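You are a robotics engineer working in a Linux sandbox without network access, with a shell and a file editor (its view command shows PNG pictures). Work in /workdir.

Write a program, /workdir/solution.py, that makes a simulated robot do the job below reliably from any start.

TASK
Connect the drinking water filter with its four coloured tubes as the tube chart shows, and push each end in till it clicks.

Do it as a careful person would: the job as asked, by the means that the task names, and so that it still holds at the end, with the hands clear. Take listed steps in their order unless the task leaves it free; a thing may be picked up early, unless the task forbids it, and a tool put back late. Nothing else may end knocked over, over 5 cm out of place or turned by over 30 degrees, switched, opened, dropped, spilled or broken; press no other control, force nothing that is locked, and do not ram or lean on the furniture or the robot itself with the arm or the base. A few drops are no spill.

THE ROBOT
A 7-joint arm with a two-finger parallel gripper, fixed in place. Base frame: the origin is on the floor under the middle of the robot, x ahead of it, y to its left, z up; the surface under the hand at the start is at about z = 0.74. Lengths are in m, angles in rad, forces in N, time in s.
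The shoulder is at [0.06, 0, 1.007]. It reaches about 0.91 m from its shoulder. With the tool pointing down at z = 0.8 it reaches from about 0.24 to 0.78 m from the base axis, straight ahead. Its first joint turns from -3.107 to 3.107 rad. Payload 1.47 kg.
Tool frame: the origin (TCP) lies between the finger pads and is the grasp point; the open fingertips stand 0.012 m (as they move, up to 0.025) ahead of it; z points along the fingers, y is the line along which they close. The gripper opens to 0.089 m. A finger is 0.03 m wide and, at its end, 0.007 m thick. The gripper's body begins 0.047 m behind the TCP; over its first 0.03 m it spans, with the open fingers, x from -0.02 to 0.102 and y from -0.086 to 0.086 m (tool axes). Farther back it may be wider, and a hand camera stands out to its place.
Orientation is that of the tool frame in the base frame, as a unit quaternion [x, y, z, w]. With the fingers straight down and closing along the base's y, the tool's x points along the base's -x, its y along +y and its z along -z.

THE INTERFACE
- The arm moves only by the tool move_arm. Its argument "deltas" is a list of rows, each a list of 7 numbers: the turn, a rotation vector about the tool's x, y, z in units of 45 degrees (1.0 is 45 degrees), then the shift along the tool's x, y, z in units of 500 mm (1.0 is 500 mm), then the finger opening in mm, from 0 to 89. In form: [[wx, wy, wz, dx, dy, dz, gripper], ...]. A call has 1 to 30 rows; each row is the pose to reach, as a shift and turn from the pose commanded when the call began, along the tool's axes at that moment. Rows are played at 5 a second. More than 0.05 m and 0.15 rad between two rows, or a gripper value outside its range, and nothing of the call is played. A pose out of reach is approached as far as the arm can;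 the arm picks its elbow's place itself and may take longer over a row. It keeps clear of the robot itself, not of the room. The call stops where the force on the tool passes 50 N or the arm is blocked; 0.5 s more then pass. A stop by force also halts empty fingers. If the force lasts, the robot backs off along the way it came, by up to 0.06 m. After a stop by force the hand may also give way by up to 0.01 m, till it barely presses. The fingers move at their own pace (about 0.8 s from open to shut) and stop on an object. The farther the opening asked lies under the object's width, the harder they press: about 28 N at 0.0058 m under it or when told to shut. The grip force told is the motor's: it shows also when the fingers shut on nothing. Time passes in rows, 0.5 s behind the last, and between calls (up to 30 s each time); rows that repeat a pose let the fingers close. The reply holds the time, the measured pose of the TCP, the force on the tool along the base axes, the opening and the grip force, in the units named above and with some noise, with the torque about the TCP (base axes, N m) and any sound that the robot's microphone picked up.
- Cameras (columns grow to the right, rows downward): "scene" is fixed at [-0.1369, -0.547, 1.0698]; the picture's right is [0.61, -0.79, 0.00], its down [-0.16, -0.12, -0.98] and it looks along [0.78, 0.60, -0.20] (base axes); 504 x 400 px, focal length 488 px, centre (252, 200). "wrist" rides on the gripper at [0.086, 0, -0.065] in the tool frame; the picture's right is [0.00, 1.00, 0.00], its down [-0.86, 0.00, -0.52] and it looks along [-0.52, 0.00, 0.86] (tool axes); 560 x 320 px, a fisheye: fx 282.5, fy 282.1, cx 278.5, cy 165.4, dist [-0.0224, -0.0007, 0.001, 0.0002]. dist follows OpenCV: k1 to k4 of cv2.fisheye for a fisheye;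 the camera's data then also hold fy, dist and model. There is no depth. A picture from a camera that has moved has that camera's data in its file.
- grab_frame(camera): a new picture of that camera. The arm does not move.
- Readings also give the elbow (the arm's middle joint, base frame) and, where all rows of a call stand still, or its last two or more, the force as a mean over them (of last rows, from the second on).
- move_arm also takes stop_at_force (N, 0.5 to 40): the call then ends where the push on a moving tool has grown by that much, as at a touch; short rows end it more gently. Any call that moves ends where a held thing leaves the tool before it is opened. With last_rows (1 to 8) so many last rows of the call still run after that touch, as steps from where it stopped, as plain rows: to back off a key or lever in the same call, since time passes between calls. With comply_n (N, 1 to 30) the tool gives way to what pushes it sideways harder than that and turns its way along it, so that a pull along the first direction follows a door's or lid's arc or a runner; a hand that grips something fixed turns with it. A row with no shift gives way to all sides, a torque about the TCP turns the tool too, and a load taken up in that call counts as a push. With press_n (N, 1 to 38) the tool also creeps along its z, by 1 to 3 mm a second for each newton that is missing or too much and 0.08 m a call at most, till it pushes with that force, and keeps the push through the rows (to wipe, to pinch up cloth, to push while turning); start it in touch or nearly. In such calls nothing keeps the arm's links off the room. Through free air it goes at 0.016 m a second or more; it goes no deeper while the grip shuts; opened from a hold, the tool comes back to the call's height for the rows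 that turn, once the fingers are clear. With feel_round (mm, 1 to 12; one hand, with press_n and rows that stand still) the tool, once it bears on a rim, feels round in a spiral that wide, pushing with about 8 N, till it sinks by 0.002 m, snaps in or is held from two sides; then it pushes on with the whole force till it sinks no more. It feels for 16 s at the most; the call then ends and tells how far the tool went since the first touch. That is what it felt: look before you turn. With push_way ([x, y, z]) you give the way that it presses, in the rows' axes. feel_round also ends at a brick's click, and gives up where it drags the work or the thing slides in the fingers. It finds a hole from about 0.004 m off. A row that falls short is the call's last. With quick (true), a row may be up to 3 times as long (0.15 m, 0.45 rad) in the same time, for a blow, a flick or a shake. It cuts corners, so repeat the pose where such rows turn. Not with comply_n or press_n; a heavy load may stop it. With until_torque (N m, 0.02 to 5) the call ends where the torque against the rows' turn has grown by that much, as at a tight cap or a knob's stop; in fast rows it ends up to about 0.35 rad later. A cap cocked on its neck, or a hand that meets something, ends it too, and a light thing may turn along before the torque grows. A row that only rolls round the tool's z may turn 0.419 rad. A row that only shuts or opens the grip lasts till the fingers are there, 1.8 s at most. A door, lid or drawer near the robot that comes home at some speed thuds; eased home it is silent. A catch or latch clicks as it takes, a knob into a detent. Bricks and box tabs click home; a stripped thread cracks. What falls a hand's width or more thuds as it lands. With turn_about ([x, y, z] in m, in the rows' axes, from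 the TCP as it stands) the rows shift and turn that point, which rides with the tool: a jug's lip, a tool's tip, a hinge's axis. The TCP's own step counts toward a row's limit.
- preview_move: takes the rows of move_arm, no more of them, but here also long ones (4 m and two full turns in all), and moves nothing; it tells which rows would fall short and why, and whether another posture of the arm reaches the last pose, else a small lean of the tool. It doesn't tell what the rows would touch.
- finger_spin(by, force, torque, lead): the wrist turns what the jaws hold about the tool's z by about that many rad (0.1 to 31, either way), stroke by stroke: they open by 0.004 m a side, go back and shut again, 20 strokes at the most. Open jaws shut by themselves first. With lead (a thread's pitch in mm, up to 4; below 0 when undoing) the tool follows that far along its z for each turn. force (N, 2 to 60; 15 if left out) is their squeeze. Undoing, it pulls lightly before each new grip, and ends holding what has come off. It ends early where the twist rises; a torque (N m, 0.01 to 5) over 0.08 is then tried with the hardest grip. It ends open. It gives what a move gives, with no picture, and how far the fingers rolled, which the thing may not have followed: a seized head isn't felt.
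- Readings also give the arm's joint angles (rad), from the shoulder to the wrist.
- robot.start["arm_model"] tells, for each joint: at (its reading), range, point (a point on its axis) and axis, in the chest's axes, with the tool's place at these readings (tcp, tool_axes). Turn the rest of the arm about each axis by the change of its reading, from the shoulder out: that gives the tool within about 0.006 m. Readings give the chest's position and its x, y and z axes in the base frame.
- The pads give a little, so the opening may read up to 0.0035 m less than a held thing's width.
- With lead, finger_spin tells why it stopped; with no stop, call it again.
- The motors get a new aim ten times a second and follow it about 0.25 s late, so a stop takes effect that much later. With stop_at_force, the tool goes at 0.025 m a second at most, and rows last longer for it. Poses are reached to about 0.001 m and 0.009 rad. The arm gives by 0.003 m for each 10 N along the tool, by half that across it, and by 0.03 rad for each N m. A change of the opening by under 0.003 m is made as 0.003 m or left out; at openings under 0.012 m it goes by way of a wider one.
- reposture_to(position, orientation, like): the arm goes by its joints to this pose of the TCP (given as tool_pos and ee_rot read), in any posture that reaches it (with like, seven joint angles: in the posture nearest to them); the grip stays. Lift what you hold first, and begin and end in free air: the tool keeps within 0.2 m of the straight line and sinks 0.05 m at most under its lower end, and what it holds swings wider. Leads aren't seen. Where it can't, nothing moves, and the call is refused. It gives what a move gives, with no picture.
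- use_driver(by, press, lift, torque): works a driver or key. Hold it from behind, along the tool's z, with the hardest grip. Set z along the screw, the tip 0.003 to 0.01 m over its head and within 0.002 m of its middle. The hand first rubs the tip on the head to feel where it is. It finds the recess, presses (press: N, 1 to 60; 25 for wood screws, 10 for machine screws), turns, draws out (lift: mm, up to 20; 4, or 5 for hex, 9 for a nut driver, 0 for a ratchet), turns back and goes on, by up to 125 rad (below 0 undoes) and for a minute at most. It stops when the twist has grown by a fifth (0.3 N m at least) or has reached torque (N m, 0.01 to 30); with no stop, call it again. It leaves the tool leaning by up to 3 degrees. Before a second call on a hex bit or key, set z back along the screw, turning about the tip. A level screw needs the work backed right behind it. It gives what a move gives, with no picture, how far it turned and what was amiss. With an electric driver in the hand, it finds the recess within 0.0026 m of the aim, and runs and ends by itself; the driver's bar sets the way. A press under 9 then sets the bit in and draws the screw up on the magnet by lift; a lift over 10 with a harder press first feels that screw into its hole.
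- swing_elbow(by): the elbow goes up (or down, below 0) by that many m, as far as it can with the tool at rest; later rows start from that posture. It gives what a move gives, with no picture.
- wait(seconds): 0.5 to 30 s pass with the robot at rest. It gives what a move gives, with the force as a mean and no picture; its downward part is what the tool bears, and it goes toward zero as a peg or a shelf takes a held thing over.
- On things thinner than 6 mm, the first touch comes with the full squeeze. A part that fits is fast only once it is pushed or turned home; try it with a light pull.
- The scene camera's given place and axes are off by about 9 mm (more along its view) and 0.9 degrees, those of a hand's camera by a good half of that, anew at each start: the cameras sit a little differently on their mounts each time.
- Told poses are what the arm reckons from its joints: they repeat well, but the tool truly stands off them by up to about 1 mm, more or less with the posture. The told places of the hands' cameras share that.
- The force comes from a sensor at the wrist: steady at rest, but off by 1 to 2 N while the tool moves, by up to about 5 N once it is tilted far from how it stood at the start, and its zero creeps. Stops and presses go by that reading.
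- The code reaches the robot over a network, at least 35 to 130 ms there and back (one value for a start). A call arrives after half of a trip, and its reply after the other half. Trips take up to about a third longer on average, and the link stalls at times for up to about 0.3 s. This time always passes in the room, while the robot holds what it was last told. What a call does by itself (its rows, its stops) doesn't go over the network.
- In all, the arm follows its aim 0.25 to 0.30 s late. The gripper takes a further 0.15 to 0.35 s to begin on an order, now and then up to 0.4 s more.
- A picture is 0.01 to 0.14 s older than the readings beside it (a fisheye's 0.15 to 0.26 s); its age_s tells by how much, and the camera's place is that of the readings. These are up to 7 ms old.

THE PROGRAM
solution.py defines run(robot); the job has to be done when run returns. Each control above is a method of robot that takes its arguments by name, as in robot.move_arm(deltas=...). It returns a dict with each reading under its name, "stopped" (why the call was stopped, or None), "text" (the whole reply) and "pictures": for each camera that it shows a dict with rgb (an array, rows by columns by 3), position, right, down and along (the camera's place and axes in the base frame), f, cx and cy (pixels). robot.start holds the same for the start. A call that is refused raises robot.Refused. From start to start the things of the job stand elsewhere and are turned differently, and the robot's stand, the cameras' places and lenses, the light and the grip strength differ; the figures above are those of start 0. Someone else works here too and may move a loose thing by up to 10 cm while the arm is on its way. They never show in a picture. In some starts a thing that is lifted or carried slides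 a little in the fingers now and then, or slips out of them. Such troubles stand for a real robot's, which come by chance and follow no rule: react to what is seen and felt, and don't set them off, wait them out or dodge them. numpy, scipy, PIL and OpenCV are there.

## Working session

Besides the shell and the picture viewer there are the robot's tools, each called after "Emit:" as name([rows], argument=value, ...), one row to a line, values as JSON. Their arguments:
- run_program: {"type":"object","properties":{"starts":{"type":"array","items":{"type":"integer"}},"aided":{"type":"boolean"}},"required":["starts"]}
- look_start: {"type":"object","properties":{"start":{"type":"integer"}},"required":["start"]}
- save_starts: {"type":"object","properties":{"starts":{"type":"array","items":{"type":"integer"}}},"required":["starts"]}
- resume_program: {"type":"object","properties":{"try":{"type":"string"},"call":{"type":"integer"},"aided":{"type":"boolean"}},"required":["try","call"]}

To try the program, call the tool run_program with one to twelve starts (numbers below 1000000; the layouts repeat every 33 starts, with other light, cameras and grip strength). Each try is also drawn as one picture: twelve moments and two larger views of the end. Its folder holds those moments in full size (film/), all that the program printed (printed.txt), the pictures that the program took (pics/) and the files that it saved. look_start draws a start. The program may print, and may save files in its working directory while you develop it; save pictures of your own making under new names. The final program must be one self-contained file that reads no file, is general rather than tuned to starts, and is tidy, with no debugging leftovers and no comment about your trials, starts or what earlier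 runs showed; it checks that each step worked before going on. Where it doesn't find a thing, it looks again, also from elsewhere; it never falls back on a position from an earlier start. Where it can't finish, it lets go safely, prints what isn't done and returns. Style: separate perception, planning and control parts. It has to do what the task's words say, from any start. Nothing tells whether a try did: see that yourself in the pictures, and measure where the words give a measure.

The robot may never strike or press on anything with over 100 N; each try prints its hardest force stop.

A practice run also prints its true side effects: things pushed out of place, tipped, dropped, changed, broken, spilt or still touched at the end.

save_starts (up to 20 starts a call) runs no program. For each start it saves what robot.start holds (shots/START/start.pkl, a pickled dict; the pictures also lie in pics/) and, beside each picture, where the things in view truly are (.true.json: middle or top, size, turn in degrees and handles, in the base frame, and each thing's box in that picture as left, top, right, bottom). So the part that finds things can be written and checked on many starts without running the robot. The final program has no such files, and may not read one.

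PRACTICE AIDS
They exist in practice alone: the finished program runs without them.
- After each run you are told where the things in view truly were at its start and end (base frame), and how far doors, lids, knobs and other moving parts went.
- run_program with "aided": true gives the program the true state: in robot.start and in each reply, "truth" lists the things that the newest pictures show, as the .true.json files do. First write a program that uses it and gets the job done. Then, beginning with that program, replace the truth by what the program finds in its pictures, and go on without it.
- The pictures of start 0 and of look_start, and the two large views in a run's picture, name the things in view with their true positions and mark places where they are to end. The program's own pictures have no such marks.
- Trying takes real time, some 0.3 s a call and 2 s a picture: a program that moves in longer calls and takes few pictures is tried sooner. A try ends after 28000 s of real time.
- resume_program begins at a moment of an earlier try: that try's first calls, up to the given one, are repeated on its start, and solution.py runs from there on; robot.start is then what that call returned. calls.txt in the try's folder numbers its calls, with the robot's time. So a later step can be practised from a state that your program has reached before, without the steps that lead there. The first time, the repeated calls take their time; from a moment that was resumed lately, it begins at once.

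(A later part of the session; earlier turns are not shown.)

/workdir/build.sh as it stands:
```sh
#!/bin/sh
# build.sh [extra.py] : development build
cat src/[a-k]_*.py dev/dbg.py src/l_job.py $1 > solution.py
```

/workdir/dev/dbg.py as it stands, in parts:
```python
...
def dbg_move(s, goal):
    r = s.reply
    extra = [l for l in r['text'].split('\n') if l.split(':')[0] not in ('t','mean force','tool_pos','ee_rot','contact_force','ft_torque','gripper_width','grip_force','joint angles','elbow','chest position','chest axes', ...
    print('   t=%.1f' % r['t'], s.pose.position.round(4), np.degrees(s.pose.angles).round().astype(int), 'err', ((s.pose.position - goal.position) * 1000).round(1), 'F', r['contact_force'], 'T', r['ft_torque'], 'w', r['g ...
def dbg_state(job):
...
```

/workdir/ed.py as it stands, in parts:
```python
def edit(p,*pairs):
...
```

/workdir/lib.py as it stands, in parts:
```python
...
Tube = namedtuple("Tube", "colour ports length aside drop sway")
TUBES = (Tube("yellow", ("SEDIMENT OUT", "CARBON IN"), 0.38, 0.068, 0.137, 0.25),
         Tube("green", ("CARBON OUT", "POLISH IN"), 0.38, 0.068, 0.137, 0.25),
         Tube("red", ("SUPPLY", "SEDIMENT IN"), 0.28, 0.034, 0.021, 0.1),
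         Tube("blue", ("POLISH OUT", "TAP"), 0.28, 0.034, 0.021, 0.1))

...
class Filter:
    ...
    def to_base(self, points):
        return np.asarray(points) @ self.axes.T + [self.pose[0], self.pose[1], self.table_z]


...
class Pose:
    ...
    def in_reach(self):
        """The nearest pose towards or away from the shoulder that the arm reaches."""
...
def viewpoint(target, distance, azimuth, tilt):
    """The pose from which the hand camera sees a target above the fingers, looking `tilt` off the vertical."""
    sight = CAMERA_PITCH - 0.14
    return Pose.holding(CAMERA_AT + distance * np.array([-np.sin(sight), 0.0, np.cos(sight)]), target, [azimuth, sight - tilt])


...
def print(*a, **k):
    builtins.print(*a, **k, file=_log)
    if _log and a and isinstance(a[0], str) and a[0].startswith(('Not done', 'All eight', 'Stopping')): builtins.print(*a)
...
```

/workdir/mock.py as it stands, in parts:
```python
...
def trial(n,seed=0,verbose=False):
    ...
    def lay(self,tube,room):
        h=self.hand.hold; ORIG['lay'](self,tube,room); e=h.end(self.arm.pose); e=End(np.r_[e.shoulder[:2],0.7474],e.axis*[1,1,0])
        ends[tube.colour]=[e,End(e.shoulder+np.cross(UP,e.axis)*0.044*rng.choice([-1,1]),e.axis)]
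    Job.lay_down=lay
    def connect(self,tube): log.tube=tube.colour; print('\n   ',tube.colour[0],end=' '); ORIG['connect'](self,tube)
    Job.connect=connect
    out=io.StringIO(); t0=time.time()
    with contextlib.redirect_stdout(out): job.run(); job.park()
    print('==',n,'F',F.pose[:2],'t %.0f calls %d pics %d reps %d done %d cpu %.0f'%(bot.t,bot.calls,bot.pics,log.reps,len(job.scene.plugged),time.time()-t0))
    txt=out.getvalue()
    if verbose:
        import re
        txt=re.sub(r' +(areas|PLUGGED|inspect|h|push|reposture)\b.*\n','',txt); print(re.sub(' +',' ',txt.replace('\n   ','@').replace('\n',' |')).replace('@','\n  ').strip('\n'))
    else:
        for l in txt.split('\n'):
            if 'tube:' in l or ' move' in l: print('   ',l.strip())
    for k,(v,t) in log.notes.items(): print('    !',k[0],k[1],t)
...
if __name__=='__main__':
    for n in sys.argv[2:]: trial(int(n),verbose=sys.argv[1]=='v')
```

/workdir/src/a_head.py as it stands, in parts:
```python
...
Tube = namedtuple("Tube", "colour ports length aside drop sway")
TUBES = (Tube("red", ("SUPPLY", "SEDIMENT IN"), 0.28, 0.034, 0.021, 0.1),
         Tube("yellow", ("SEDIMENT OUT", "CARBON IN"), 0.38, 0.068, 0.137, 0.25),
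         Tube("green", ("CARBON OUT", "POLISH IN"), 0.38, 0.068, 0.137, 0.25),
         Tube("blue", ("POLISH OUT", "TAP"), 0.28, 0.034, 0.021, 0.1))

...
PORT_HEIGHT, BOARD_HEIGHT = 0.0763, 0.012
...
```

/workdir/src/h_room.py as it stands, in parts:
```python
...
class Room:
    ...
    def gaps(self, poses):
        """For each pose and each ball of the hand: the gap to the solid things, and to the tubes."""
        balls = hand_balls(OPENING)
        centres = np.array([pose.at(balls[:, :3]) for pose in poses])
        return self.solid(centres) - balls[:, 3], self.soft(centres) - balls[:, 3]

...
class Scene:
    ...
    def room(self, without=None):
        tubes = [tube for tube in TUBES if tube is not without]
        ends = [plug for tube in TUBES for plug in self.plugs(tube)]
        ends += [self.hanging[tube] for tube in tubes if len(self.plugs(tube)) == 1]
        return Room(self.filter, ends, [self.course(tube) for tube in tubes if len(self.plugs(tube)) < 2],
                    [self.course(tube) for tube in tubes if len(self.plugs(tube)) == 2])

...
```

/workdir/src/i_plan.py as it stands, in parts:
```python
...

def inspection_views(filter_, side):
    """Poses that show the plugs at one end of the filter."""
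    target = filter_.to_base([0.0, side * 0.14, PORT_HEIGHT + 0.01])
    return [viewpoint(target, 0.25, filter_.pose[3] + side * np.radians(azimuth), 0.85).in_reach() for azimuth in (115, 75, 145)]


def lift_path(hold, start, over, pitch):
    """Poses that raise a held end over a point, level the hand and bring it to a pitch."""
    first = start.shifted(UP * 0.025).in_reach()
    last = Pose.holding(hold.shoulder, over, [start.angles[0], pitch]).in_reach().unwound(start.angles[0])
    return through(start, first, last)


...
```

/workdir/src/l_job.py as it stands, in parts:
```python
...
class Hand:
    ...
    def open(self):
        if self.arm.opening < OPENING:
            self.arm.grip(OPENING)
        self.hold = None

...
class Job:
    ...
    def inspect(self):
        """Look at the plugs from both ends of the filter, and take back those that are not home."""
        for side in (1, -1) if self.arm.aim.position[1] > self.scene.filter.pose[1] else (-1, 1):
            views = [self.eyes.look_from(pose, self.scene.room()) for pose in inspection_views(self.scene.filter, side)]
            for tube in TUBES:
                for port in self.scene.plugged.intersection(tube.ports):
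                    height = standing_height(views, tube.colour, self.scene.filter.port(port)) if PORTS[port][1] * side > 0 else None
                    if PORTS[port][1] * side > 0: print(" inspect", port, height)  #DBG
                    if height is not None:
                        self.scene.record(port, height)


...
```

```bash
cd /workdir && ls runs | tail -20; ls runs/015* | head -30; ls runs/016_start10 | head -5; (time python3 mock.py v 0 10 12 30) 2>&1 | cut -c1-400
```

```text
006_start4
007_start4
008_start4
009_start4
010_start4
011_start4
012_start4
013_start4
014_start1
014_start10
014_start12
015_start1
015_start10
015_start12
016_start1
016_start10
016_start12
016_start14
016_start3
016_start8
runs/015_start1:
001_overviews_wrist.pkl
002_survey_wrist.pkl
003_survey_wrist.pkl
004_survey_wrist.pkl
005_survey_wrist.pkl
006_survey_wrist.pkl
007_locate_wrist.pkl
008_locate_wrist.pkl
009_take_wrist.pkl
010_dbg_held_wrist.pkl
011_plug_first_wrist.pkl
012_insert_wrist.pkl
013_confirm_wrist.pkl
014_overviews_wrist.pkl
015_confirm_wrist.pkl
016_overviews_wrist.pkl
017_confirm_wrist.pkl
018_overviews_wrist.pkl
019_locate_wrist.pkl
020_locate_wrist.pkl
021_take_wrist.pkl
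022_dbg_held_wrist.pkl
023_plug_first_wrist.pkl
024_insert_wrist.pkl
025_confirm_wrist.pkl
026_locate_wrist.pkl
027_locate_wrist.pkl
028_take_wrist.pkl
029_dbg_held_wrist.pkl
001_overviews_wrist.pkl
002_survey_wrist.pkl
003_survey_wrist.pkl
004_survey_wrist.pkl
005_survey_wrist.pkl
== 0 F [0.552 0.044] t 830 calls 202 pics 80 reps 3 done 8 cpu 15
   r move [(np.float64(1.0), 85, array([-153., 5., -0.]), array([ 0.617, -0.296, 0.768])), None] | lay [ 0.33 -0.2 0.7474] [ 0.33 -0. 0.7474] | plan 2.5 1.1 lean 39 [90. 51. 0.] 1 | first SEDIMENT IN -105 1 | second SUPPLY 0.2 0.1 lean 32 [113. -40. -6.] round 12 to 112 |
   y move [(np.float64(1.3), 85, array([167., 5., 0.]), array([0.625, 0.317, 0.768])), None] | lay [0.33 0.2 0.7474] [ 0.33 -0. 0.7474] | plan 10.7 1.4 lean 32 [-90. 58. -0.] -1 | first SEDIMENT OUT 120 -1 | second CARBON IN 7.0 2.0 lean 25 [-113. -43. 4.] round -127 to -135 |
   g plan 8.4 1.4 lean 39 [-151. 51. -0.] 1 | first POLISH IN -105 1 |The green tube: its free end cannot be reached. | follow [(array([0.552, 0.044, 0.816, 0.017]), 5), (array([0.552, 0.044, 0.816, 0.017]), 5)] |The green tube: its free end cannot be reached. | follow [(array([0.552, 0.044, 0.816, 0.017]), 5), (array([0.552, 0.044, 0.816, 0.017]), 5)] |The green tube: its free end cannot be reach
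   b move [(np.float64(1.1), 85, array([199., 5., -0.]), array([0.47 , 0.484, 0.768])), None] | lay [0.33 0.2 0.7474] [ 0.33 -0. 0.7474] | plan 2.5 1.1 lean 39 [-90. 51. -0.] -1 | first POLISH OUT -142 -1 | second TAP 0.4 0.1 lean 32 [-82. -40. -6.] round 27 to -98 |
   r 
   y 
   g second CARBON OUT 75.7 4.3 lean 25 [-18. -27. -21.] round 216 to 120 |
   b
    ! yellow plug_second soft -7 ball 25
    ! yellow plug_second/insert soft -2 ball 27
    ! blue inspect/travel soft -33 ball 17
    ! green plug_second/locate soft -2 ball 10
    ! green plug_second/take soft -34 ball 27
    ! green plug_second soft -49 ball 30
    ! green plug_second/insert soft -21 ball 21
== 10 F [0.629 0.112] t 767 calls 195 pics 67 reps 8 done 8 cpu 14
   r move [None, (np.float64(1.7), 70, array([23., 20., 0.]), array([ 0.77 , -0.237, 0.771]))] | lay [ 0.36 -0.2 0.7474] [ 0.36 -0. 0.7474] | plan 2.8 1.4 lean 32 [90. 58. 0.] 1 | first SEDIMENT IN -120 1 | second SUPPLY 0.2 0.0 lean 32 [133. -41. 0.] round 24 to 142 |
   y move [(np.float64(1.2), 85, array([197., 5., -0.]), array([0.494, 0.408, 0.768])), None] | lay [0.36 0.2 0.7474] [ 0.36 -0. 0.7474] | plan 11.8 1.4 lean 32 [-90. 58. -0.] -1 | first SEDIMENT OUT 120 -1 | second CARBON IN 6.3 2.4 lean 25 [-76. -27. 21.] round -88 to -135 |
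   g plan 10.9 3.3 lean 53 [-189. 37. 0.] 1 | move [(np.float64(1.5), 65, array([-189., 25., 0.]), array([ 0.558, -0.221, 0.771])), None] | lay [ 0.36 -0.2 0.7474] [ 0.36 -0. 0.7474] | plan 6.9 1.1 lean 39 [90. 51. 0.] 1 | first POLISH IN -105 1 | second CARBON OUT 4.2 1.8 lean 25 [-132. -33. 19.] round 138 to -90 |
   b move [(np.float64(1.3), 105, array([194., -15., -0.]), array([0.514, 0.533, 0.77 ])), None] | lay [0.36 0.2 0.7474] [ 0.36 -0. 0.7474] | plan 2.6 1.1 lean 39 [-90. 51. -0.] -1 | first POLISH OUT -150 -1 | second TAP 0.4 0.1 lean 32 [-84. -40. -6.] round 28 to -105 |
    ! red plug_first/take limit q7
    ! yellow plug_second soft -6 ball 25
    ! blue inspect/travel soft -29 ball 15
== 12 F [ 0.674 -0.049] t 676 calls 165 pics 62 reps 6 done 8 cpu 11
   r move [(np.float64(1.6), 105, array([-203., -15., 0.]), array([ 0.543, -0.465, 0.77 ])), None] | lay [ 0.3 -0.1 0.7474] [0.3 0.1 0.7474] | plan 3.4 2.2 lean 32 [90. 58. 0.] 1 | first SEDIMENT IN -120 1 | second SUPPLY 0.3 0.0 lean 32 [119. -41. 0.] round 39 to 150 |
   y plan 30.4 9.1 lean 53 [174. 37. 0.] 1 | move [(np.float64(1.3), 85, array([174., 5., 0.]), array([0.452, 0.133, 0.768])), None] | lay [0.36 0.2 0.7474] [ 0.36 -0. 0.7474] | plan 11.7 1.4 lean 32 [-90. 58. -0.] -1 | first SEDIMENT OUT 120 -1 | second CARBON IN 6.8 1.0 lean 25 [-120. -43. 4.] round -121 to -135 |
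   g plan 4.7 1.1 lean 39 [-175. 51. -0.] 1 | first POLISH IN -105 1 | second CARBON OUT 2.3 0.4 lean 32 [-112. -40. 21.] round 111 to -112 |
   b plan 6.2 3.2 lean 53 [192. 37. -0.] -1 | first POLISH OUT -165 -1 | second TAP 1.8 0.2 lean 32 [-114. -39. -8.] round 47 to -128 |
    ! red plug_first/take limit q7
    ! yellow plug_second soft -12 ball 25
    ! yellow plug_second/insert soft -7 ball 27
    ! blue inspect/travel soft -15 ball 9
== 30 F [0.546 0.039] t 702 calls 168 pics 62 reps 5 done 8 cpu 13
   r plan 3.3 1.3 lean 39 [-169. 51. -0.] -1 | first SUPPLY -38 -1 | second SEDIMENT IN 0.8 0.1 lean 32 [ 93. -41. 4.] round -95 to -68 |
   y plan 27.7 3.9 lean 53 [186. 37. -0.] 1 | move [(np.float64(2.2), 65, array([186., 25., -0.]), array([0.513, 0.347, 0.771])), None] | lay [0.3 0.25 0.7474] [0.3 0.05 0.7474] | plan 11.5 1.4 lean 32 [-90. 58. -0.] -1 | first SEDIMENT OUT 120 -1 | second CARBON IN 6.8 2.0 lean 25 [-123. -43. 4.] round -120 to -135 |
   g plan 13.1 3.0 lean 53 [-186. 37. 0.] 1 | move [(np.float64(1.5), 65, array([-186., 25., 0.]), array([ 0.379, -0.122, 0.771])), None] | lay [ 0.33 -0.2 0.7474] [ 0.33 -0. 0.7474] | plan 6.6 1.1 lean 39 [90. 51. 0.] -1 | first CARBON OUT 120 -1 | second POLISH IN 2.4 0.4 lean 32 [-66. -33. 22.] round -97 to -142 |
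   b plan 2.7 1.1 lean 39 [147. 51. 0.] -1 | first POLISH OUT -150 -1 | second TAP 1.0 0.9 lean 39 [-111. -40. -12.] round 0 to -112 |
    ! yellow plug_second soft -5 ball 25
    ! green plug_first/insert soft -18 ball 27
    ! blue inspect/travel soft -10 ball 0

real	0m53.513s
user	0m55.034s
sys	0m0.311s
```

View /workdir/start0/pics/000_scene.png

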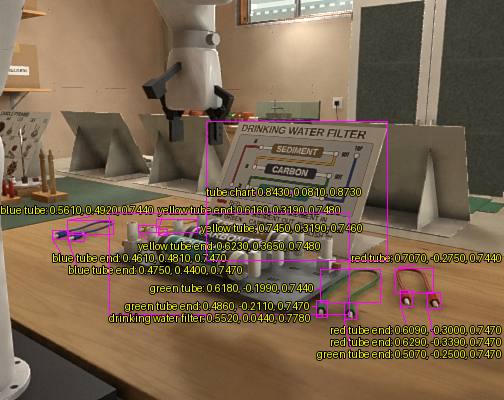

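```bash
cd /workdir && ls runs/015_start10 | grep -v pkl; ls runs/015_start10/film; ls runs/*.png 2>/dev/null; ls runs/015_start12 | grep -v pkl; ls runs/014_start1 | grep -v pkl; ls runs/013_start4 | grep -v pkl; cat lg.py; cat pk.py
```

```text
calls.txt
film
film.png
log.txt
pics
printed.txt
solution.py
state01.pk
state02.pk
state03.pk
state04.pk
state05.pk
state06.pk
state07.pk
state08.pk
state09.pk
state10.pk
state11.pk
state12.pk
state13.pk
state14.pk
state15.pk
state16.pk
state17.pk
state18.pk
state19.pk
state20.pk
state21.pk
state22.pk
state23.pk
state24.pk
state25.pk
state26.pk
state27.pk
state28.pk
state29.pk
00_0s.png
01_42s.png
02_117s.png
03_177s.png
04_254s.png
05_429s.png
06_602s.png
07_937s.png
08_1107s.png
09_1292s.png
10_1590s.png
11_1785s.png
calls.txt
film
film.png
log.txt
pics
printed.txt
solution.py
state01.pk
state02.pk
state03.pk
state04.pk
state05.pk
state06.pk
state07.pk
state08.pk
state09.pk
state10.pk
state11.pk
state12.pk
state13.pk
state14.pk
state15.pk
state16.pk
state17.pk
state18.pk
state19.pk
state20.pk
state21.pk
state22.pk
state23.pk
state24.pk
state25.pk
state26.pk
state27.pk
state28.pk
state29.pk
state30.pk
state31.pk
state32.pk
state33.pk
calls.txt
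film
film.png
pics
printed.txt
solution.py
calls.txt
film
film.png
pics
printed.txt
solution.py
import sys,re
# lg.py run [t0 t1] : without times only the notes; with times everything, compactly
f=sys.argv[1]; import glob; f=sorted(glob.glob(f'runs/{f}*/log.txt'))[0]
t0,t1=(float(sys.argv[2]),float(sys.argv[3])) if len(sys.argv)>2 else (None,None)
t=0; n=0
for l in open(f):
    l=re.sub(r'np.float64|array','',re.sub(r' +',' ',l.rstrip())); l=re.sub(r'stops so far: \d+, the hardest at \d+ N','',l).replace('[ ','[').replace(' ]',']')
    l=l.replace('the force on the tool changed by as much as was asked; the commanded pose now lies on the row\'s line, as far along as the tool got','TOUCH').replace('; the commanded pose is now the measured one','').replace('out of reach, approached as far as the arm can: ','OOR ')
    m=re.match(r' t=([\d.]+)',l)
    if m: t=float(m[1])
    if t0 is None:
        if m and not re.search('OOR|limit|block|left|slip|thud|lost|heard',l) or l.startswith((' h ',' pic',' plug ',' END plug',' STATE','search',' reposture')): continue
        if m: l=re.sub(r' err.* q ',' q ',l)
        print(('' if m else '%4.0f'%t)+l[:210])
    elif t0<=t<=t1: print(re.sub(r' T \[.*?\]','',l)[:300])
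import sys,glob,pickle,cv2,numpy as np
# pk.py out cols scale files...
out,cols,sc=sys.argv[1],int(sys.argv[2]),float(sys.argv[3])
ims=[]
for f in sys.argv[4:]:
    im=cv2.resize(pickle.load(open(f,'rb'))['pic']['rgb'][...,::-1].copy(),None,fx=sc,fy=sc,interpolation=cv2.INTER_CUBIC)
    cv2.putText(im,f.split('/')[-1][:-4],(3,14),0,0.5,(255,0,255),1); ims.append(im)
h=max(i.shape[0] for i in ims); w=max(i.shape[1] for i in ims); rows=(len(ims)+cols-1)//cols
M=np.zeros((rows*h,cols*w,3),np.uint8)
for k,i in enumerate(ims): M[k//cols*h:k//cols*h+i.shape[0],k%cols*w:k%cols*w+i.shape[1]]=i
cv2.imwrite(out,M)
```

View /workdir/runs/013_start4/film.png

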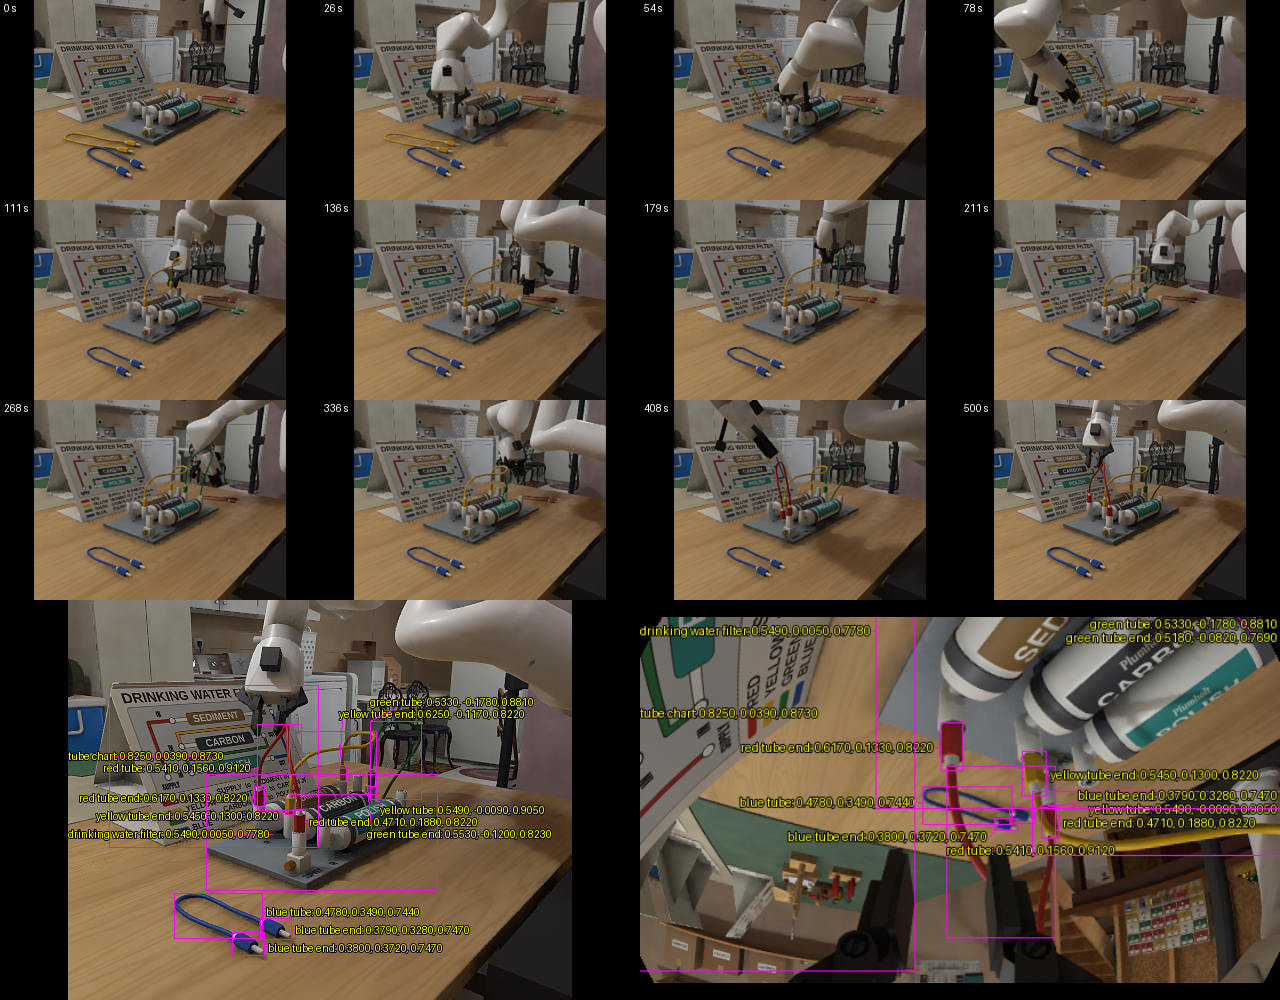

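View /workdir/runs/015_start12/film.png

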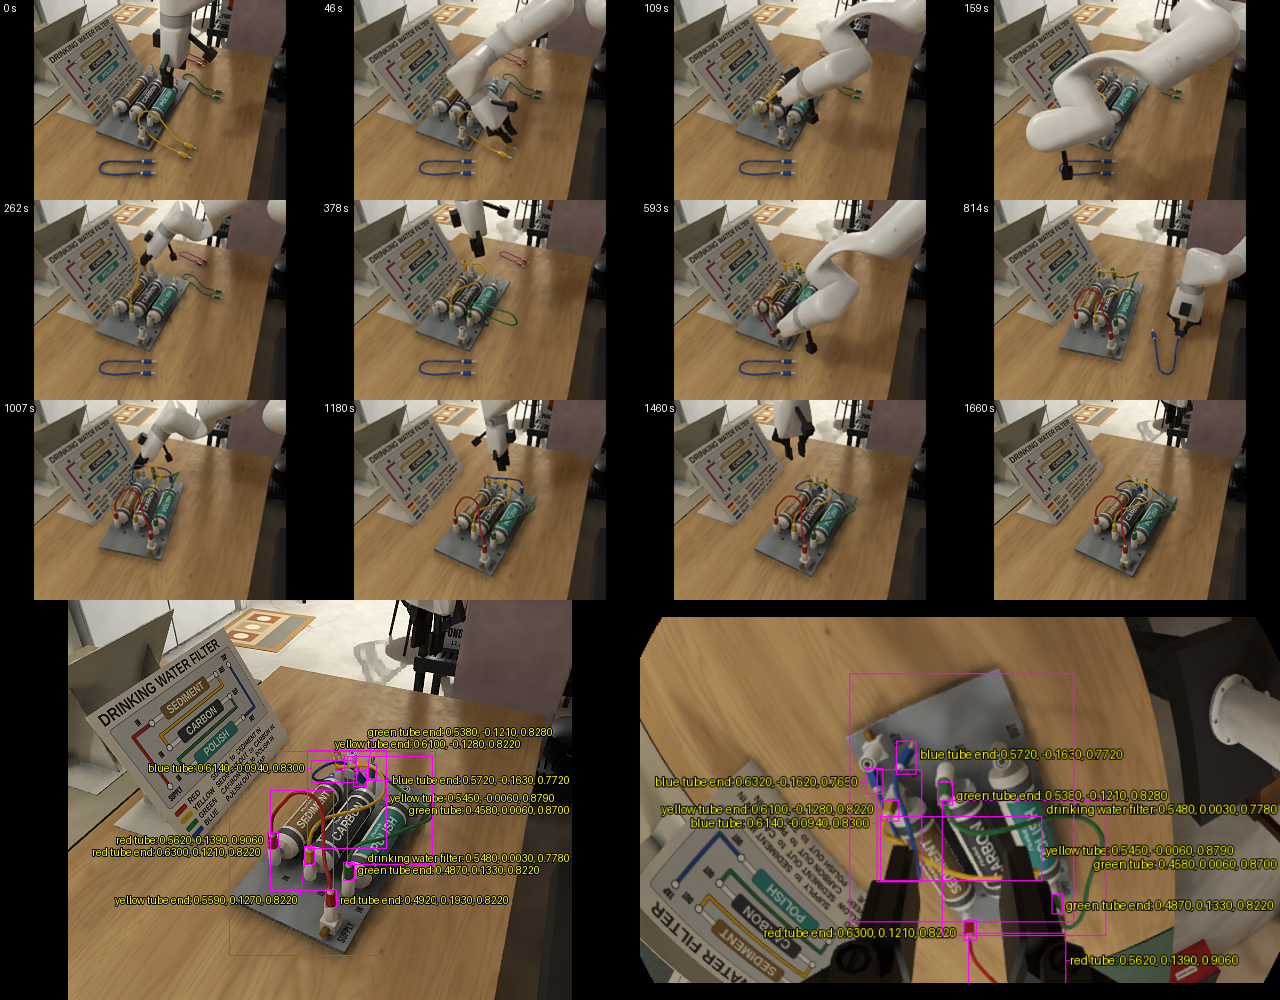

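```bash
cd /workdir && python3 - <<'E'
s=open('mock.py').read()
s=s.replace("""    print('==',n,'F'""","""    if verbose=='s':
        import re
        txt=out.getvalue(); L=[]
        for seg in txt.split('\\n   ')[1:]:
            if seg[0] in 'rygb' and seg[1]==' ': L.append([seg[0],seg])
            elif L: L[-1][1]+='\\n'+seg
        o=[]
        for c,seg in L:
            p=re.findall(r'plan ([\\d.]+) ([\\d.]+)',seg); sc=re.findall(r'second [A-Z ]+ ([\\d.]+)',seg); fi=re.findall(r'first ([A-Z ]+) (-?\\d+)',seg)
            if p or sc: o.append('%s%s %s %s/%s%s'%(c,'m'*seg.count(' move '),''.join(w[0] for w in fi[-1][0].split())+fi[-1][1] if fi else '', '%.0f'%(float(p[-1][0])-float(p[-1][1])) if p else '', '%.0f'%float(sc[-1]) if sc else 'X','!'*seg.count('tube:')))
        soft={}
        for k,(v,t) in log.notes.items():
            if k[2]=='soft' and 'inspect' not in k[1]: soft[k[0][0]]=max(soft.get(k[0][0],0),round(v*1000))
        print('%2d %.2f %5.2f t%4.0f d%d'%(n,*F.pose[:2],bot.t,len(job.scene.plugged)),' | '.join(o),soft,[t[:9] for k,(v,t) in log.notes.items() if k[2]!='soft'],flush=True); return
    print('==',n,'F'""")
s=s.replace("for n in sys.argv[2:]: trial(int(n),verbose=sys.argv[1]=='v')","""import os
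    if os.environ.get('ORDER'): S.TUBES=TUBES=tuple(next(t for t in TUBES if t.colour[0]==c) for c in os.environ['ORDER'])
    if os.environ.get('SWAY'): S.ARCH_SWAY=float(os.environ['SWAY'])
    for n in sys.argv[2:]: trial(int(n),verbose={'v':True,'q':False,'s':'s'}[sys.argv[1]])""")
open('mock.py','w').write(s)
E
export OMP_NUM_THREADS=1 OPENBLAS_NUM_THREADS=1
(ORDER=rygb python3 mock.py s 0 1 2 3 4 5 6 7 8 9 10 11 12 13 14 15 > /tmp/a.txt 2>&1 &
ORDER=ygrb python3 mock.py s 0 1 2 3 4 5 6 7 8 9 10 11 12 13 14 15 > /tmp/b.txt 2>&1; wait); cat /tmp/a.txt; echo; cat /tmp/b.txt
```

```text
 0 0.55  0.04 t 830 d8  {'y': 7, 'g': 49} []
 1 0.59 -0.00 t 725 d8  {'y': 8, 'g': 14} []
 2 0.55  0.05 t 641 d8  {'y': 8, 'g': 14} []
 3 0.55  0.05 t 744 d8  {'y': 8, 'g': 14} ['limit q7']
 4 0.55  0.01 t 677 d8  {'y': 7, 'g': 13} []
 7 0.62  0.11 t 693 d8  {'y': 5} ['limit q7', 'limit q7']
 8 0.61  0.09 t 739 d8  {'y': 11, 'g': 3} ['OOR q [ 0', 'limit q7']
 9 0.56 -0.00 t 716 d8  {'y': 10, 'g': 16} []
10 0.63  0.11 t 767 d8  {'y': 6} ['limit q7']
11 0.54  0.01 t 682 d8  {'y': 6, 'g': 11} []
12 0.67 -0.05 t 676 d8  {'y': 12} ['limit q7']
14 0.59 -0.00 t 679 d8  {'y': 6, 'g': 11} []
15 0.62  0.05 t 681 d8  {'y': 7, 'g': 13} []

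 0 0.55  0.04 t 734 d8  {} []
 1 0.59 -0.00 t 643 d8  {'g': 14} []
 2 0.55  0.05 t 703 d8  {'r': 3} []
 3 0.55  0.05 t 618 d8  {'r': 3} []
 4 0.55  0.01 t 593 d8  {'g': 13} []
 7 0.62  0.11 t 648 d8  {'b': 10} []
 8 0.61  0.09 t 716 d8  {'b': 18} []
 9 0.56 -0.00 t 670 d8  {'g': 16} []
10 0.63  0.11 t 700 d8  {} []
11 0.54  0.01 t 636 d8  {'g': 11} []
12 0.67 -0.05 t 602 d8  {} []
14 0.59 -0.00 t 636 d8  {'g': 11} []
15 0.62  0.05 t 683 d8  {} []
```

```bash
cd /workdir && python3 - <<'E'
s=open('mock.py').read()
s=s.replace("""        for seg in txt.split('\\n   ')[1:]:
            if seg[0] in 'rygb' and seg[1]==' ': L.append([seg[0],seg])
            elif L: L[-1][1]+='\\n'+seg
""","""        parts=re.split(r'\\n    ([rygb]) ',txt); L=list(zip(parts[1::2],parts[2::2]))
""")
open('mock.py','w').write(s)
E
export OMP_NUM_THREADS=1 OPENBLAS_NUM_THREADS=1
(ORDER=ygrb python3 mock.py s 0 1 2 3 4 7 8 9 10 11 12 14 15 > /tmp/a.txt 2>&1 &
ORDER=ygrb python3 mock.py s 16 17 18 19 20 21 22 23 24 25 26 27 28 29 30 31 32 > /tmp/b.txt 2>&1; wait); cat /tmp/a.txt; echo; cat /tmp/b.txt
```

```text
 0 0.55  0.04 t 734 d8 ym CI165 2/2 | g PI98 6/4 | rm S158 3/2 | bm PO-150 2/0 {} []
 1 0.59 -0.00 t 643 d8 y CI165 2/2 | g CO128 5/2 | rm S150 3/2 | bm PO-158 2/1 {'g': 14} []
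 2 0.55  0.05 t 703 d8 ym CI-45 2/2 | g PI105 5/5 | rm S150 3/2 | b T-90 4/3 {'r': 3} []
 3 0.55  0.05 t 618 d8 y CI165 2/2 | g PI105 5/4 | r S150 3/2 | bm PO-150 2/0 {'r': 3} []
 4 0.55  0.01 t 593 d8 y CI165 2/2 | g CO128 5/2 | r S150 2/2 | b PO-150 2/0 {'g': 13} []
 7 0.62  0.11 t 648 d8 y CI172 3/2 | g PI-105 7/4 | rm S180 8/6 | bm PO-150 2/0 {'b': 10} []
 8 0.61  0.09 t 716 d8 y CI172 3/2 | gm PI105 4/3 | rm S165 6/5 | bm PO-150 2/0 {'b': 18} []
 9 0.56 -0.00 t 670 d8 y CI165 2/1 | g CO128 6/2 | rm S142 2/1 | bm PO-158 2/1 {'g': 16} []
10 0.63  0.11 t 700 d8 ym CI172 3/2 | g PI105 4/2 | rm S180 11/8 | bm PO-150 2/0 {} []
11 0.54  0.01 t 636 d8 y CI-45 2/1 | gm CO128 5/3 | r S150 2/2 | b PO-150 2/1 {'g': 11} []
12 0.67 -0.05 t 602 d8 y CI158 3/2 | g PI82 3/2 | rm S158 5/4 | b PO-165 3/2 {} []
14 0.59 -0.00 t 636 d8 y CI158 2/2 | gm CO128 5/3 | r S158 3/2 | b PO-68 4/3 {'g': 11} []
15 0.62  0.05 t 683 d8 ym CI165 2/2 | gm PI105 4/2 | r S172 5/4 | b PO-158 2/0 {} []

16 0.59 -0.05 t 587 d8 y CI158 2/2 | g PI75 4/3 | r S150 3/2 | b PO-165 2/1 {} ['limit q7', 'limit q7']
17 0.54  0.00 t 746 d8 ym CI-45 2/1 | gm PI90 6/4 | rm S150 3/2 | bm PO-150 2/0 {'r': 4} []
20 0.59  0.00 t 621 d8 y CI158 2/2 | g PI105 6/3 | r S150 3/2 | bm PO-158 2/1 {} []
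21 0.57 -0.01 t 649 d8 y CI-53 3/2 | g PI105 6/4 | rm S150 3/2 | bm PO-158 2/0 {'r': 4} []
22 0.61 -0.05 t 724 d8 ym CI158 2/2 | g PI-105 4/4! | r S150 3/2 | b PO-165 2/1 {'g': 14} ['limit q7', 'OOR q [ 1', 'limit q7', 'limit q1', 'OOR q [ 3']
23 0.58 -0.05 t 656 d8 y CI-45 2/1 | gm PI82 4/2 | r S53 5/4 | bm PO-165 2/1 {} []
24 0.57  0.00 t 685 d8 ym CI158 2/2 | g PI105 6/3 | rm S150 3/2 | b PO-68 4/3 {} []
26 0.66  0.05 t 699 d8 ym CI165 3/4 | g PI98 3/2 | rm S172 7/5 | bm PO-158 2/1 {} []
29 0.64  0.01 t 671 d8 ym CI165 2/2 | gm PI82 3/2 | r S165 6/4 | b PO-158 2/1 {} []
30 0.55  0.04 t 599 d8 y CI158 2/2 | gm PI105 6/4 | r S158 3/2 | b PO-150 2/0 {} []
31 0.59 -0.01 t 637 d8 y CI158 2/2 | g PI105 6/3 | rm S158 3/2 | bm PO-165 2/1 {} []
32 0.55 -0.00 t 710 d8 ym CI-45 2/2 | gm CO128 5/3 | rm S135 2/1 | b PO-158 2/0 {'g': 14} []
```

```bash
cd /workdir && export OMP_NUM_THREADS=1 OPENBLAS_NUM_THREADS=1
(ORDER=gyrb python3 mock.py s 0 1 2 7 8 10 12 15 16 23 26 32 > /tmp/a.txt 2>&1 &
ORDER=yrgb python3 mock.py s 0 1 2 7 8 10 12 15 16 23 26 32 > /tmp/b.txt 2>&1; wait); cat /tmp/a.txt; echo; cat /tmp/b.txt
```

```text
 0 0.55  0.04 t 680 d8 g PI90 3/2 | ym CI-45 2/2 | rm S158 3/2 | bm PO-150 2/0 {'y': 4} []
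 1 0.59 -0.00 t 708 d8 g PI90 3/2 | ym CI-45 3/2 | rm S150 3/2 | bm PO-158 2/1 {'y': 8} []
 2 0.55  0.05 t 648 d8 g PI90 3/2 | ym CI-45 2/2 | rm S150 3/2 | b T-90 4/0 {'y': 6} []
 7 0.62  0.11 t 710 d8 g PI-75 3/2 | ym CI-53 5/3 | rm S180 8/6 | bm PO-150 2/0 {'y': 10, 'b': 10} []
 8 0.61  0.09 t 781 d8 gm PI-75 3/2 | ym CI-45 4/2 | rm S165 6/5 | bm PO-150 2/1 {'y': 3, 'b': 18} []
10 0.63  0.11 t 690 d8 g PI105 3/2 | ym CI-53 5/3 | rm S180 11/8 | bm PO-150 2/0 {'y': 13} []
12 0.67 -0.05 t 685 d8 g PI90 3/2 | ymm CI128 26/55 | rm S158 5/4 | b PO-165 3/2 {'y': 38} []
15 0.62  0.05 t 662 d8 gm PI90 3/2 | ym CI-45 4/2 | r S172 5/4 | b PO-158 2/0 {'y': 7} []
16 0.59 -0.05 t 611 d8 g PI90 3/2 | ym CI-53 5/2 | r S150 3/2 | b PO-165 2/1 {'y': 11} []
23 0.58 -0.05 t 672 d8 gm PI150 2/1 | y CI-38 7/4 | r S53 5/4 | bm PO-165 2/1 {'y': 6} []
26 0.66  0.05 t 721 d8 g PI98 3/2 | ymm CI-60 18/7 | rm S172 7/5 | bm PO-158 2/1 {'y': 22} []
32 0.55 -0.00 t 750 d8 gm PI90 3/7! | ym CI-45 2/1 | rm S135 2/1 | b PO-158 2/0 {'y': 6} ['OOR q [-2']

 0 0.55  0.04 t 883 d8 ym CI165 2/2 | rm S158 3/2 | g PI-105 7/X!!! | bm PO-142 1/0 | g  /76 {'g': 49} []
 1 0.59 -0.00 t 675 d8 y CI165 2/2 | rm S150 3/2 | g CO128 5/2 | bm PO-158 2/1 {'g': 14} []
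 2 0.55  0.05 t 705 d8 ym CI-45 2/2 | rm S150 3/2 | g CO128 6/2 | b T-90 4/1 {'g': 14} []
 7 0.62  0.11 t 665 d8 y CI172 3/2 | rm S180 8/6 | g PI-105 7/5 | bm PO-150 2/1 {'g': 12} ['limit q7', 'limit q7']
 8 0.61  0.09 t 708 d8 y CI172 3/2 | rm S165 6/5 | gm PI-105 7/5 | bm PO-150 2/0 {'g': 18} []
10 0.63  0.11 t 741 d8 ym CI172 3/2 | rm S180 11/8 | gm PI-105 6/4 | bm PO-150 2/0 {} []
12 0.67 -0.05 t 629 d8 y CI158 3/2 | rm S158 5/4 | g PI-105 4/2 | b PO-165 3/2 {} []
15 0.62  0.05 t 698 d8 ym CI165 2/2 | r S172 5/4 | gm CO128 6/2 | b PO-158 2/1 {'g': 13} []
16 0.59 -0.05 t 709 d8 y CI158 2/2 | r S150 3/2 | gm PI-105 4/4 | b PO-165 2/1 {} ['limit q7', 'limit q7', 'limit q7', 'limit q1', 'OOR q [-3', 'limit q1', 'OOR q [-3']
23 0.58 -0.05 t 704 d8 y CI-45 2/1 | r S-105 4/2 | gm CO135 4/2 | bm PO-165 2/1 {'g': 12} []
26 0.66  0.05 t 722 d8 ym CI165 3/4 | rm S172 7/5 | g PI-105 4/2 | bm PO-158 2/1 {} []
32 0.55 -0.00 t 726 d8 ym CI-45 2/2 | rm S135 2/1 | gm CO128 5/4 | b PO-158 2/0 {'g': 14} []
```

```bash
cd /workdir && python3 - <<'E'
from ed import edit
edit('a_head',('''TUBES = (Tube("red", ("SUPPLY", "SEDIMENT IN"), 0.28, 0.034, 0.021, 0.1),
         Tube("yellow", ("SEDIMENT OUT", "CARBON IN"), 0.38, 0.068, 0.137, 0.25),
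         Tube("green", ("CARBON OUT", "POLISH IN"), 0.38, 0.068, 0.137, 0.25),
''','''TUBES = (Tube("yellow", ("SEDIMENT OUT", "CARBON IN"), 0.38, 0.068, 0.137, 0.25),
         Tube("green", ("CARBON OUT", "POLISH IN"), 0.38, 0.068, 0.137, 0.25),
         Tube("red", ("SUPPLY", "SEDIMENT IN"), 0.28, 0.034, 0.021, 0.1),
'''))
edit('i_plan',(('def inspection_views','def lift_path'),'''def inspection_views(room, side):
    """Poses that show the plugs at one end of the filter, as close as the tubes allow."""
    target, views = room.filter.to_base([0.0, side * 0.14, PORT_HEIGHT + 0.01]), []
    for azimuth in room.filter.pose[3] + side * np.radians([145, 115, 80]):
        poses = [viewpoint(target, distance, azimuth, tilt).in_reach() for distance in (0.25, 0.29, 0.33) for tilt in (0.85, 0.7)]
        views += [pose for pose, gaps in zip(poses, room.gaps(poses)[1]) if gaps.min() > 0.025][:1]
    return views


def lift_path'''))
edit('l_job',('inspection_views(self.scene.filter, side)','inspection_views(self.scene.room(), side)'))
s=open('dev/dbg.py').read()
s=s.replace("    r = s.reply\n","    r = s.reply\n    if r['t'] > 1300: raise RuntimeError('dev time cap')\n")
open('dev/dbg.py','w').write(s)
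E
cat ed.py; grep -n "def lift_path" -A3 src/i_plan.py; sh build.sh; sed -i 's/if k\[2\]==.soft. and .inspect. not in k\[1\]/if k[2]=="soft"/' mock.py; export OMP_NUM_THREADS=1 OPENBLAS_NUM_THREADS=1
(python3 mock.py v 0 10 22 > /tmp/a.txt 2>&1 &
python3 mock.py v 12 16 8 > /tmp/b.txt 2>&1; wait); cat /tmp/a.txt /tmp/b.txt | sed 's/np.float64//g; s/array//g' | cut -c1-700
```

```text
def edit(p,*pairs):
    p='src/'+p+'.py' if '.' not in p else p
    s=open(p).read()
    for a,b in pairs:
        if isinstance(a,tuple):
            i=s.index(a[0]); j=s.index(a[1],i) if a[1] else len(s); s=s[:i]+b+s[j:]
        else:
            assert s.count(a)==1,(p,a,s.count(a)); s=s.replace(a,b)
    open(p,'w').write(s)
250:def lift_pathdef lift_path(hold, start, over, pitch):
251-    """Poses that raise a held end over a point, level the hand and bring it to a pitch."""
252-    first = start.shifted(UP * 0.025).in_reach()
253-    last = Pose.holding(hold.shoulder, over, [start.angles[0], pitch]).in_reach().unwound(start.angles[0])
Traceback (most recent call last):
  File "/workdir/mock.py", line 3, in <module>
    import solution as S, kin
  File "/workdir/solution.py", line 1094
    def lift_pathdef lift_path(hold, start, over, pitch):
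                     ^^^^^^^^^
SyntaxError: expected '('
Traceback (most recent call last):
  File "/workdir/mock.py", line 3, in <module>
    import solution as S, kin
  File "/workdir/solution.py", line 1094
    def lift_pathdef lift_path(hold, start, over, pitch):
                     ^^^^^^^^^
SyntaxError: expected '('
```

```bash
cd /workdir && sed -i 's/def lift_pathdef lift_path/def lift_path/' src/i_plan.py; sh build.sh; export OMP_NUM_THREADS=1 OPENBLAS_NUM_THREADS=1
(python3 mock.py v 0 10 22 > /tmp/a.txt 2>&1 &
python3 mock.py v 12 16 8 > /tmp/b.txt 2>&1; wait); cat /tmp/a.txt /tmp/b.txt | sed 's/np.float64//g; s/array//g' | cut -c1-700
```

```text
== 0 F [0.552 0.044] t 704 calls 176 pics 65 reps 6 done 8 cpu 13
   y move [((1.3), 85, ([167., 5., 0.]), ([0.625, 0.317, 0.768])), None] | lay [0.33 0.2 0.7474] [ 0.33 -0. 0.7474] | plan 3.3 1.1 lean 39 [-90. 51. -0.] 1 | first CARBON IN 165 1 | second SEDIMENT OUT 1.5 0.4 lean 32 [139. -36. 22.] round -130 to -90 |
   g plan 8.3 2.3 lean 53 [-151. 37. -0.] -1 | first POLISH IN 98 -1 | second CARBON OUT 4.1 2.6 lean 25 [-93. -30. 20.] round 99 to -90 |
   r move [((1.0), 85, ([-153., 5., -0.]), ([ 0.617, -0.296, 0.768])), None] | lay [ 0.33 -0.2 0.7474] [ 0.33 -0. 0.7474] | plan 4.2 1.1 lean 39 [90. 51. 0.] 1 | first SUPPLY 158 1 | second SEDIMENT IN 2.1 0.8 lean 32 [100. -36. 10.] round -56 to 90 |
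   b move [((1.1), 85, ([199., 5., -0.]), ([0.47 , 0.484, 0.768])), None] | lay [0.33 0.2 0.7474] [ 0.33 -0. 0.7474] | plan 2.6 1.1 lean 39 [-90. 51. -0.] -1 | first POLISH OUT -150 -1 | second TAP 0.4 0.1 lean 32 [-85. -40. -6.] round 30 to -98 |
== 10 F [0.629 0.112] t 666 calls 159 pics 64 reps 4 done 8 cpu 13
   y move [((1.2), 85, ([197., 5., -0.]), ([0.494, 0.408, 0.768])), None] | lay [0.36 0.2 0.7474] [ 0.36 -0. 0.7474] | plan 3.7 1.1 lean 39 [-90. 51. -0.] 1 | first CARBON IN 172 1 | second SEDIMENT OUT 1.7 0.4 lean 32 [167. -30. 22.] round -139 to -98 |
   g plan 7.1 3.2 lean 53 [145. 37. 0.] -1 | first POLISH IN 105 -1 | second CARBON OUT 2.5 1.7 lean 25 [-129. -43. 4.] round 68 to -90 |
   r move [None, ((1.4), 70, ([44., 20., 0.]), ([ 0.692, -0.298, 0.771]))] | lay [ 0.36 -0.2 0.7474] [ 0.36 -0. 0.7474] | plan 12.5 1.1 lean 39 [90. 51. 0.] 1 | first SUPPLY 180 1 | second SEDIMENT IN 8.0 1.5 lean 45 [150. -50. 11.] round -114 to 120 |
   b move [((1.3), 105, ([194., -15., -0.]), ([0.514, 0.533, 0.77 ])), None] | lay [0.36 0.2 0.7474] [ 0.36 -0. 0.7474] | plan 2.6 1.1 lean 39 [-90. 51. -0.] -1 | first POLISH OUT -150 -1 | second TAP 0.4 0.1 lean 32 [-80. -40. -6.] round 23 to -105 |
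== 22 F [ 0.61  -0.054] t 691 calls 165 pics 63 reps 6 done 8 cpu 11
   y move [((1.3), 105, ([144., -15., 0.]), ([0.701, 0.244, 0.77 ])), None] | lay [0.3 0.2 0.7474] [ 0.3 -0. 0.7474] | plan 3.4 1.1 lean 39 [-90. 51. -0.] 1 | first CARBON IN 158 1 | second SEDIMENT OUT 1.5 0.4 lean 32 [137. -36. 22.] round -131 to -120 |
   g plan 5.7 1.7 lean 39 [-187. 51. 0.] 1 | first POLISH IN -105 1 | second CARBON OUT 3.3 1.1 lean 32 [-138. -40. 21.] round 135 to -98 |The green tube: it is caught on the way. | follow [(([ 0.61 , -0.054, 0.816, -0.035]), 5), (([ 0.61 , -0.054, 0.816, -0.035]), 5)] | second CARBON OUT 4.2 0.9 lean 32 [-107. -27. 21.] round 141 to -98 |
   r plan 6.4 3.0 lean 53 [-162. 37. -0.] 1 | first SUPPLY 150 1 | second SEDIMENT IN 2.5 0.8 lean 32 [101. -36. 10.] round -60 to 90 |
   b plan 3.0 1.1 lean 39 [181. 51. -0.] -1 | first POLISH OUT -165 -1 | second TAP 0.8 0.2 lean 32 [-102. -39. -8.] round 33 to -128 |
    ! green plug_second limit q7
    ! green plug_second OOR q [ 1.4 -0.4 -1.5  2.9 -0.7 -0.1  3. ]
    ! green put_back limit q7
    ! green follow_filter/overviews limit q1
    ! green follow_filter/overviews OOR q [ 3.   0.4 -2.8  3.  -0.1 -0.3  3. ]
    ! green follow_filter/overviews soft -14 ball 20
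== 12 F [ 0.674 -0.049] t 567 calls 131 pics 59 reps 2 done 8 cpu 10
   y plan 4.3 1.7 lean 45 [174. 45. 0.] 1 | first CARBON IN 158 1 | second SEDIMENT OUT 1.6 0.4 lean 32 [151. -36. 22.] round -143 to -135 |
   g plan 4.2 1.1 lean 39 [-175. 51. -0.] -1 | first POLISH IN 82 -1 | second CARBON OUT 2.3 0.9 lean 32 [-99. -43. 19.] round 87 to -112 |
   r move [((1.6), 105, ([-203., -15., 0.]), ([ 0.543, -0.465, 0.77 ])), None] | lay [ 0.36 -0.2 0.7474] [ 0.36 -0. 0.7474] | plan 6.3 1.1 lean 39 [90. 51. 0.] 1 | first SUPPLY 158 1 | second SEDIMENT IN 3.8 1.0 lean 39 [116. -40. 12.] round -51 to 105 |
   b plan 6.2 3.2 lean 53 [192. 37. -0.] -1 | first POLISH OUT -165 -1 | second TAP 1.9 0.9 lean 39 [-124. -40. -12.] round 13 to -135 |
== 16 F [ 0.593 -0.052] t 561 calls 130 pics 56 reps 4 done 8 cpu 9
   y plan 3.8 1.5 lean 45 [175. 45. 0.] 1 | first CARBON IN 158 1 | second SEDIMENT OUT 1.5 0.4 lean 32 [128. -40. 21.] round -130 to -112 |
   g plan 6.8 3.0 lean 53 [-154. 37. -0.] -1 | first POLISH IN 75 -1 | second CARBON OUT 3.0 0.9 lean 39 [-90. -40. 24.] round 112 to -98 |
   r plan 4.1 1.2 lean 39 [-176. 51. -0.] 1 | first SUPPLY 150 1 | second SEDIMENT IN 1.7 0.2 lean 32 [ 89. -39. 8.] round -67 to 90 |
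   b plan 2.8 1.1 lean 39 [171. 51. 0.] -1 | first POLISH OUT -165 -1 | second TAP 0.8 0.2 lean 32 [-120. -39. -8.] round 53 to -120 |
    ! yellow plug_first/take limit q7
    ! yellow plug_first/lift limit q7
== 8 F [0.611 0.091] t 682 calls 165 pics 65 reps 5 done 8 cpu 14
   y plan 5.6 2.9 lean 53 [166. 37. 0.] 1 | first CARBON IN 172 1 | second SEDIMENT OUT 1.7 0.4 lean 32 [161. -36. 22.] round -155 to -105 |
   g move [((1.6), 85, ([146., 5., 0.]), ([ 0.649, -0.19 , 0.768])), None] | lay [ 0.36 -0.2 0.7474] [ 0.36 -0. 0.7474] | plan 5.1 1.1 lean 39 [90. 51. 0.] -1 | first POLISH IN 105 -1 | second CARBON OUT 3.1 0.4 lean 32 [111. -33. -22.] round 81 to 158 |
   r plan 13.7 2.9 lean 53 [-173. 37. -0.] -1 | move [((0.9), 65, ([-173., 25., -0.]), ([ 0.536, -0.282, 0.771])), None] | lay [ 0.36 -0.2 0.7474] [ 0.36 -0. 0.7474] | plan 7.3 1.1 lean 39 [90. 51. 0.] 1 | first SUPPLY 165 1 | second SEDIMENT IN 5.1 0.9 lean 32 [134. -35. 11.] round -83 to 105 |
   b move [((1.6), 85, ([206., 5., -0.]), ([0.557, 0.431, 0.768])), None] | lay [0.36 0.2 0.7474] [ 0.36 -0. 0.7474] | plan 2.6 1.1 lean 39 [-90. 51. -0.] -1 | first POLISH OUT -150 -1 | second TAP 0.5 0.1 lean 32 [-93. -40. -6.] round 35 to -105 |
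    ! blue plug_first/locate soft -18 ball 1
```

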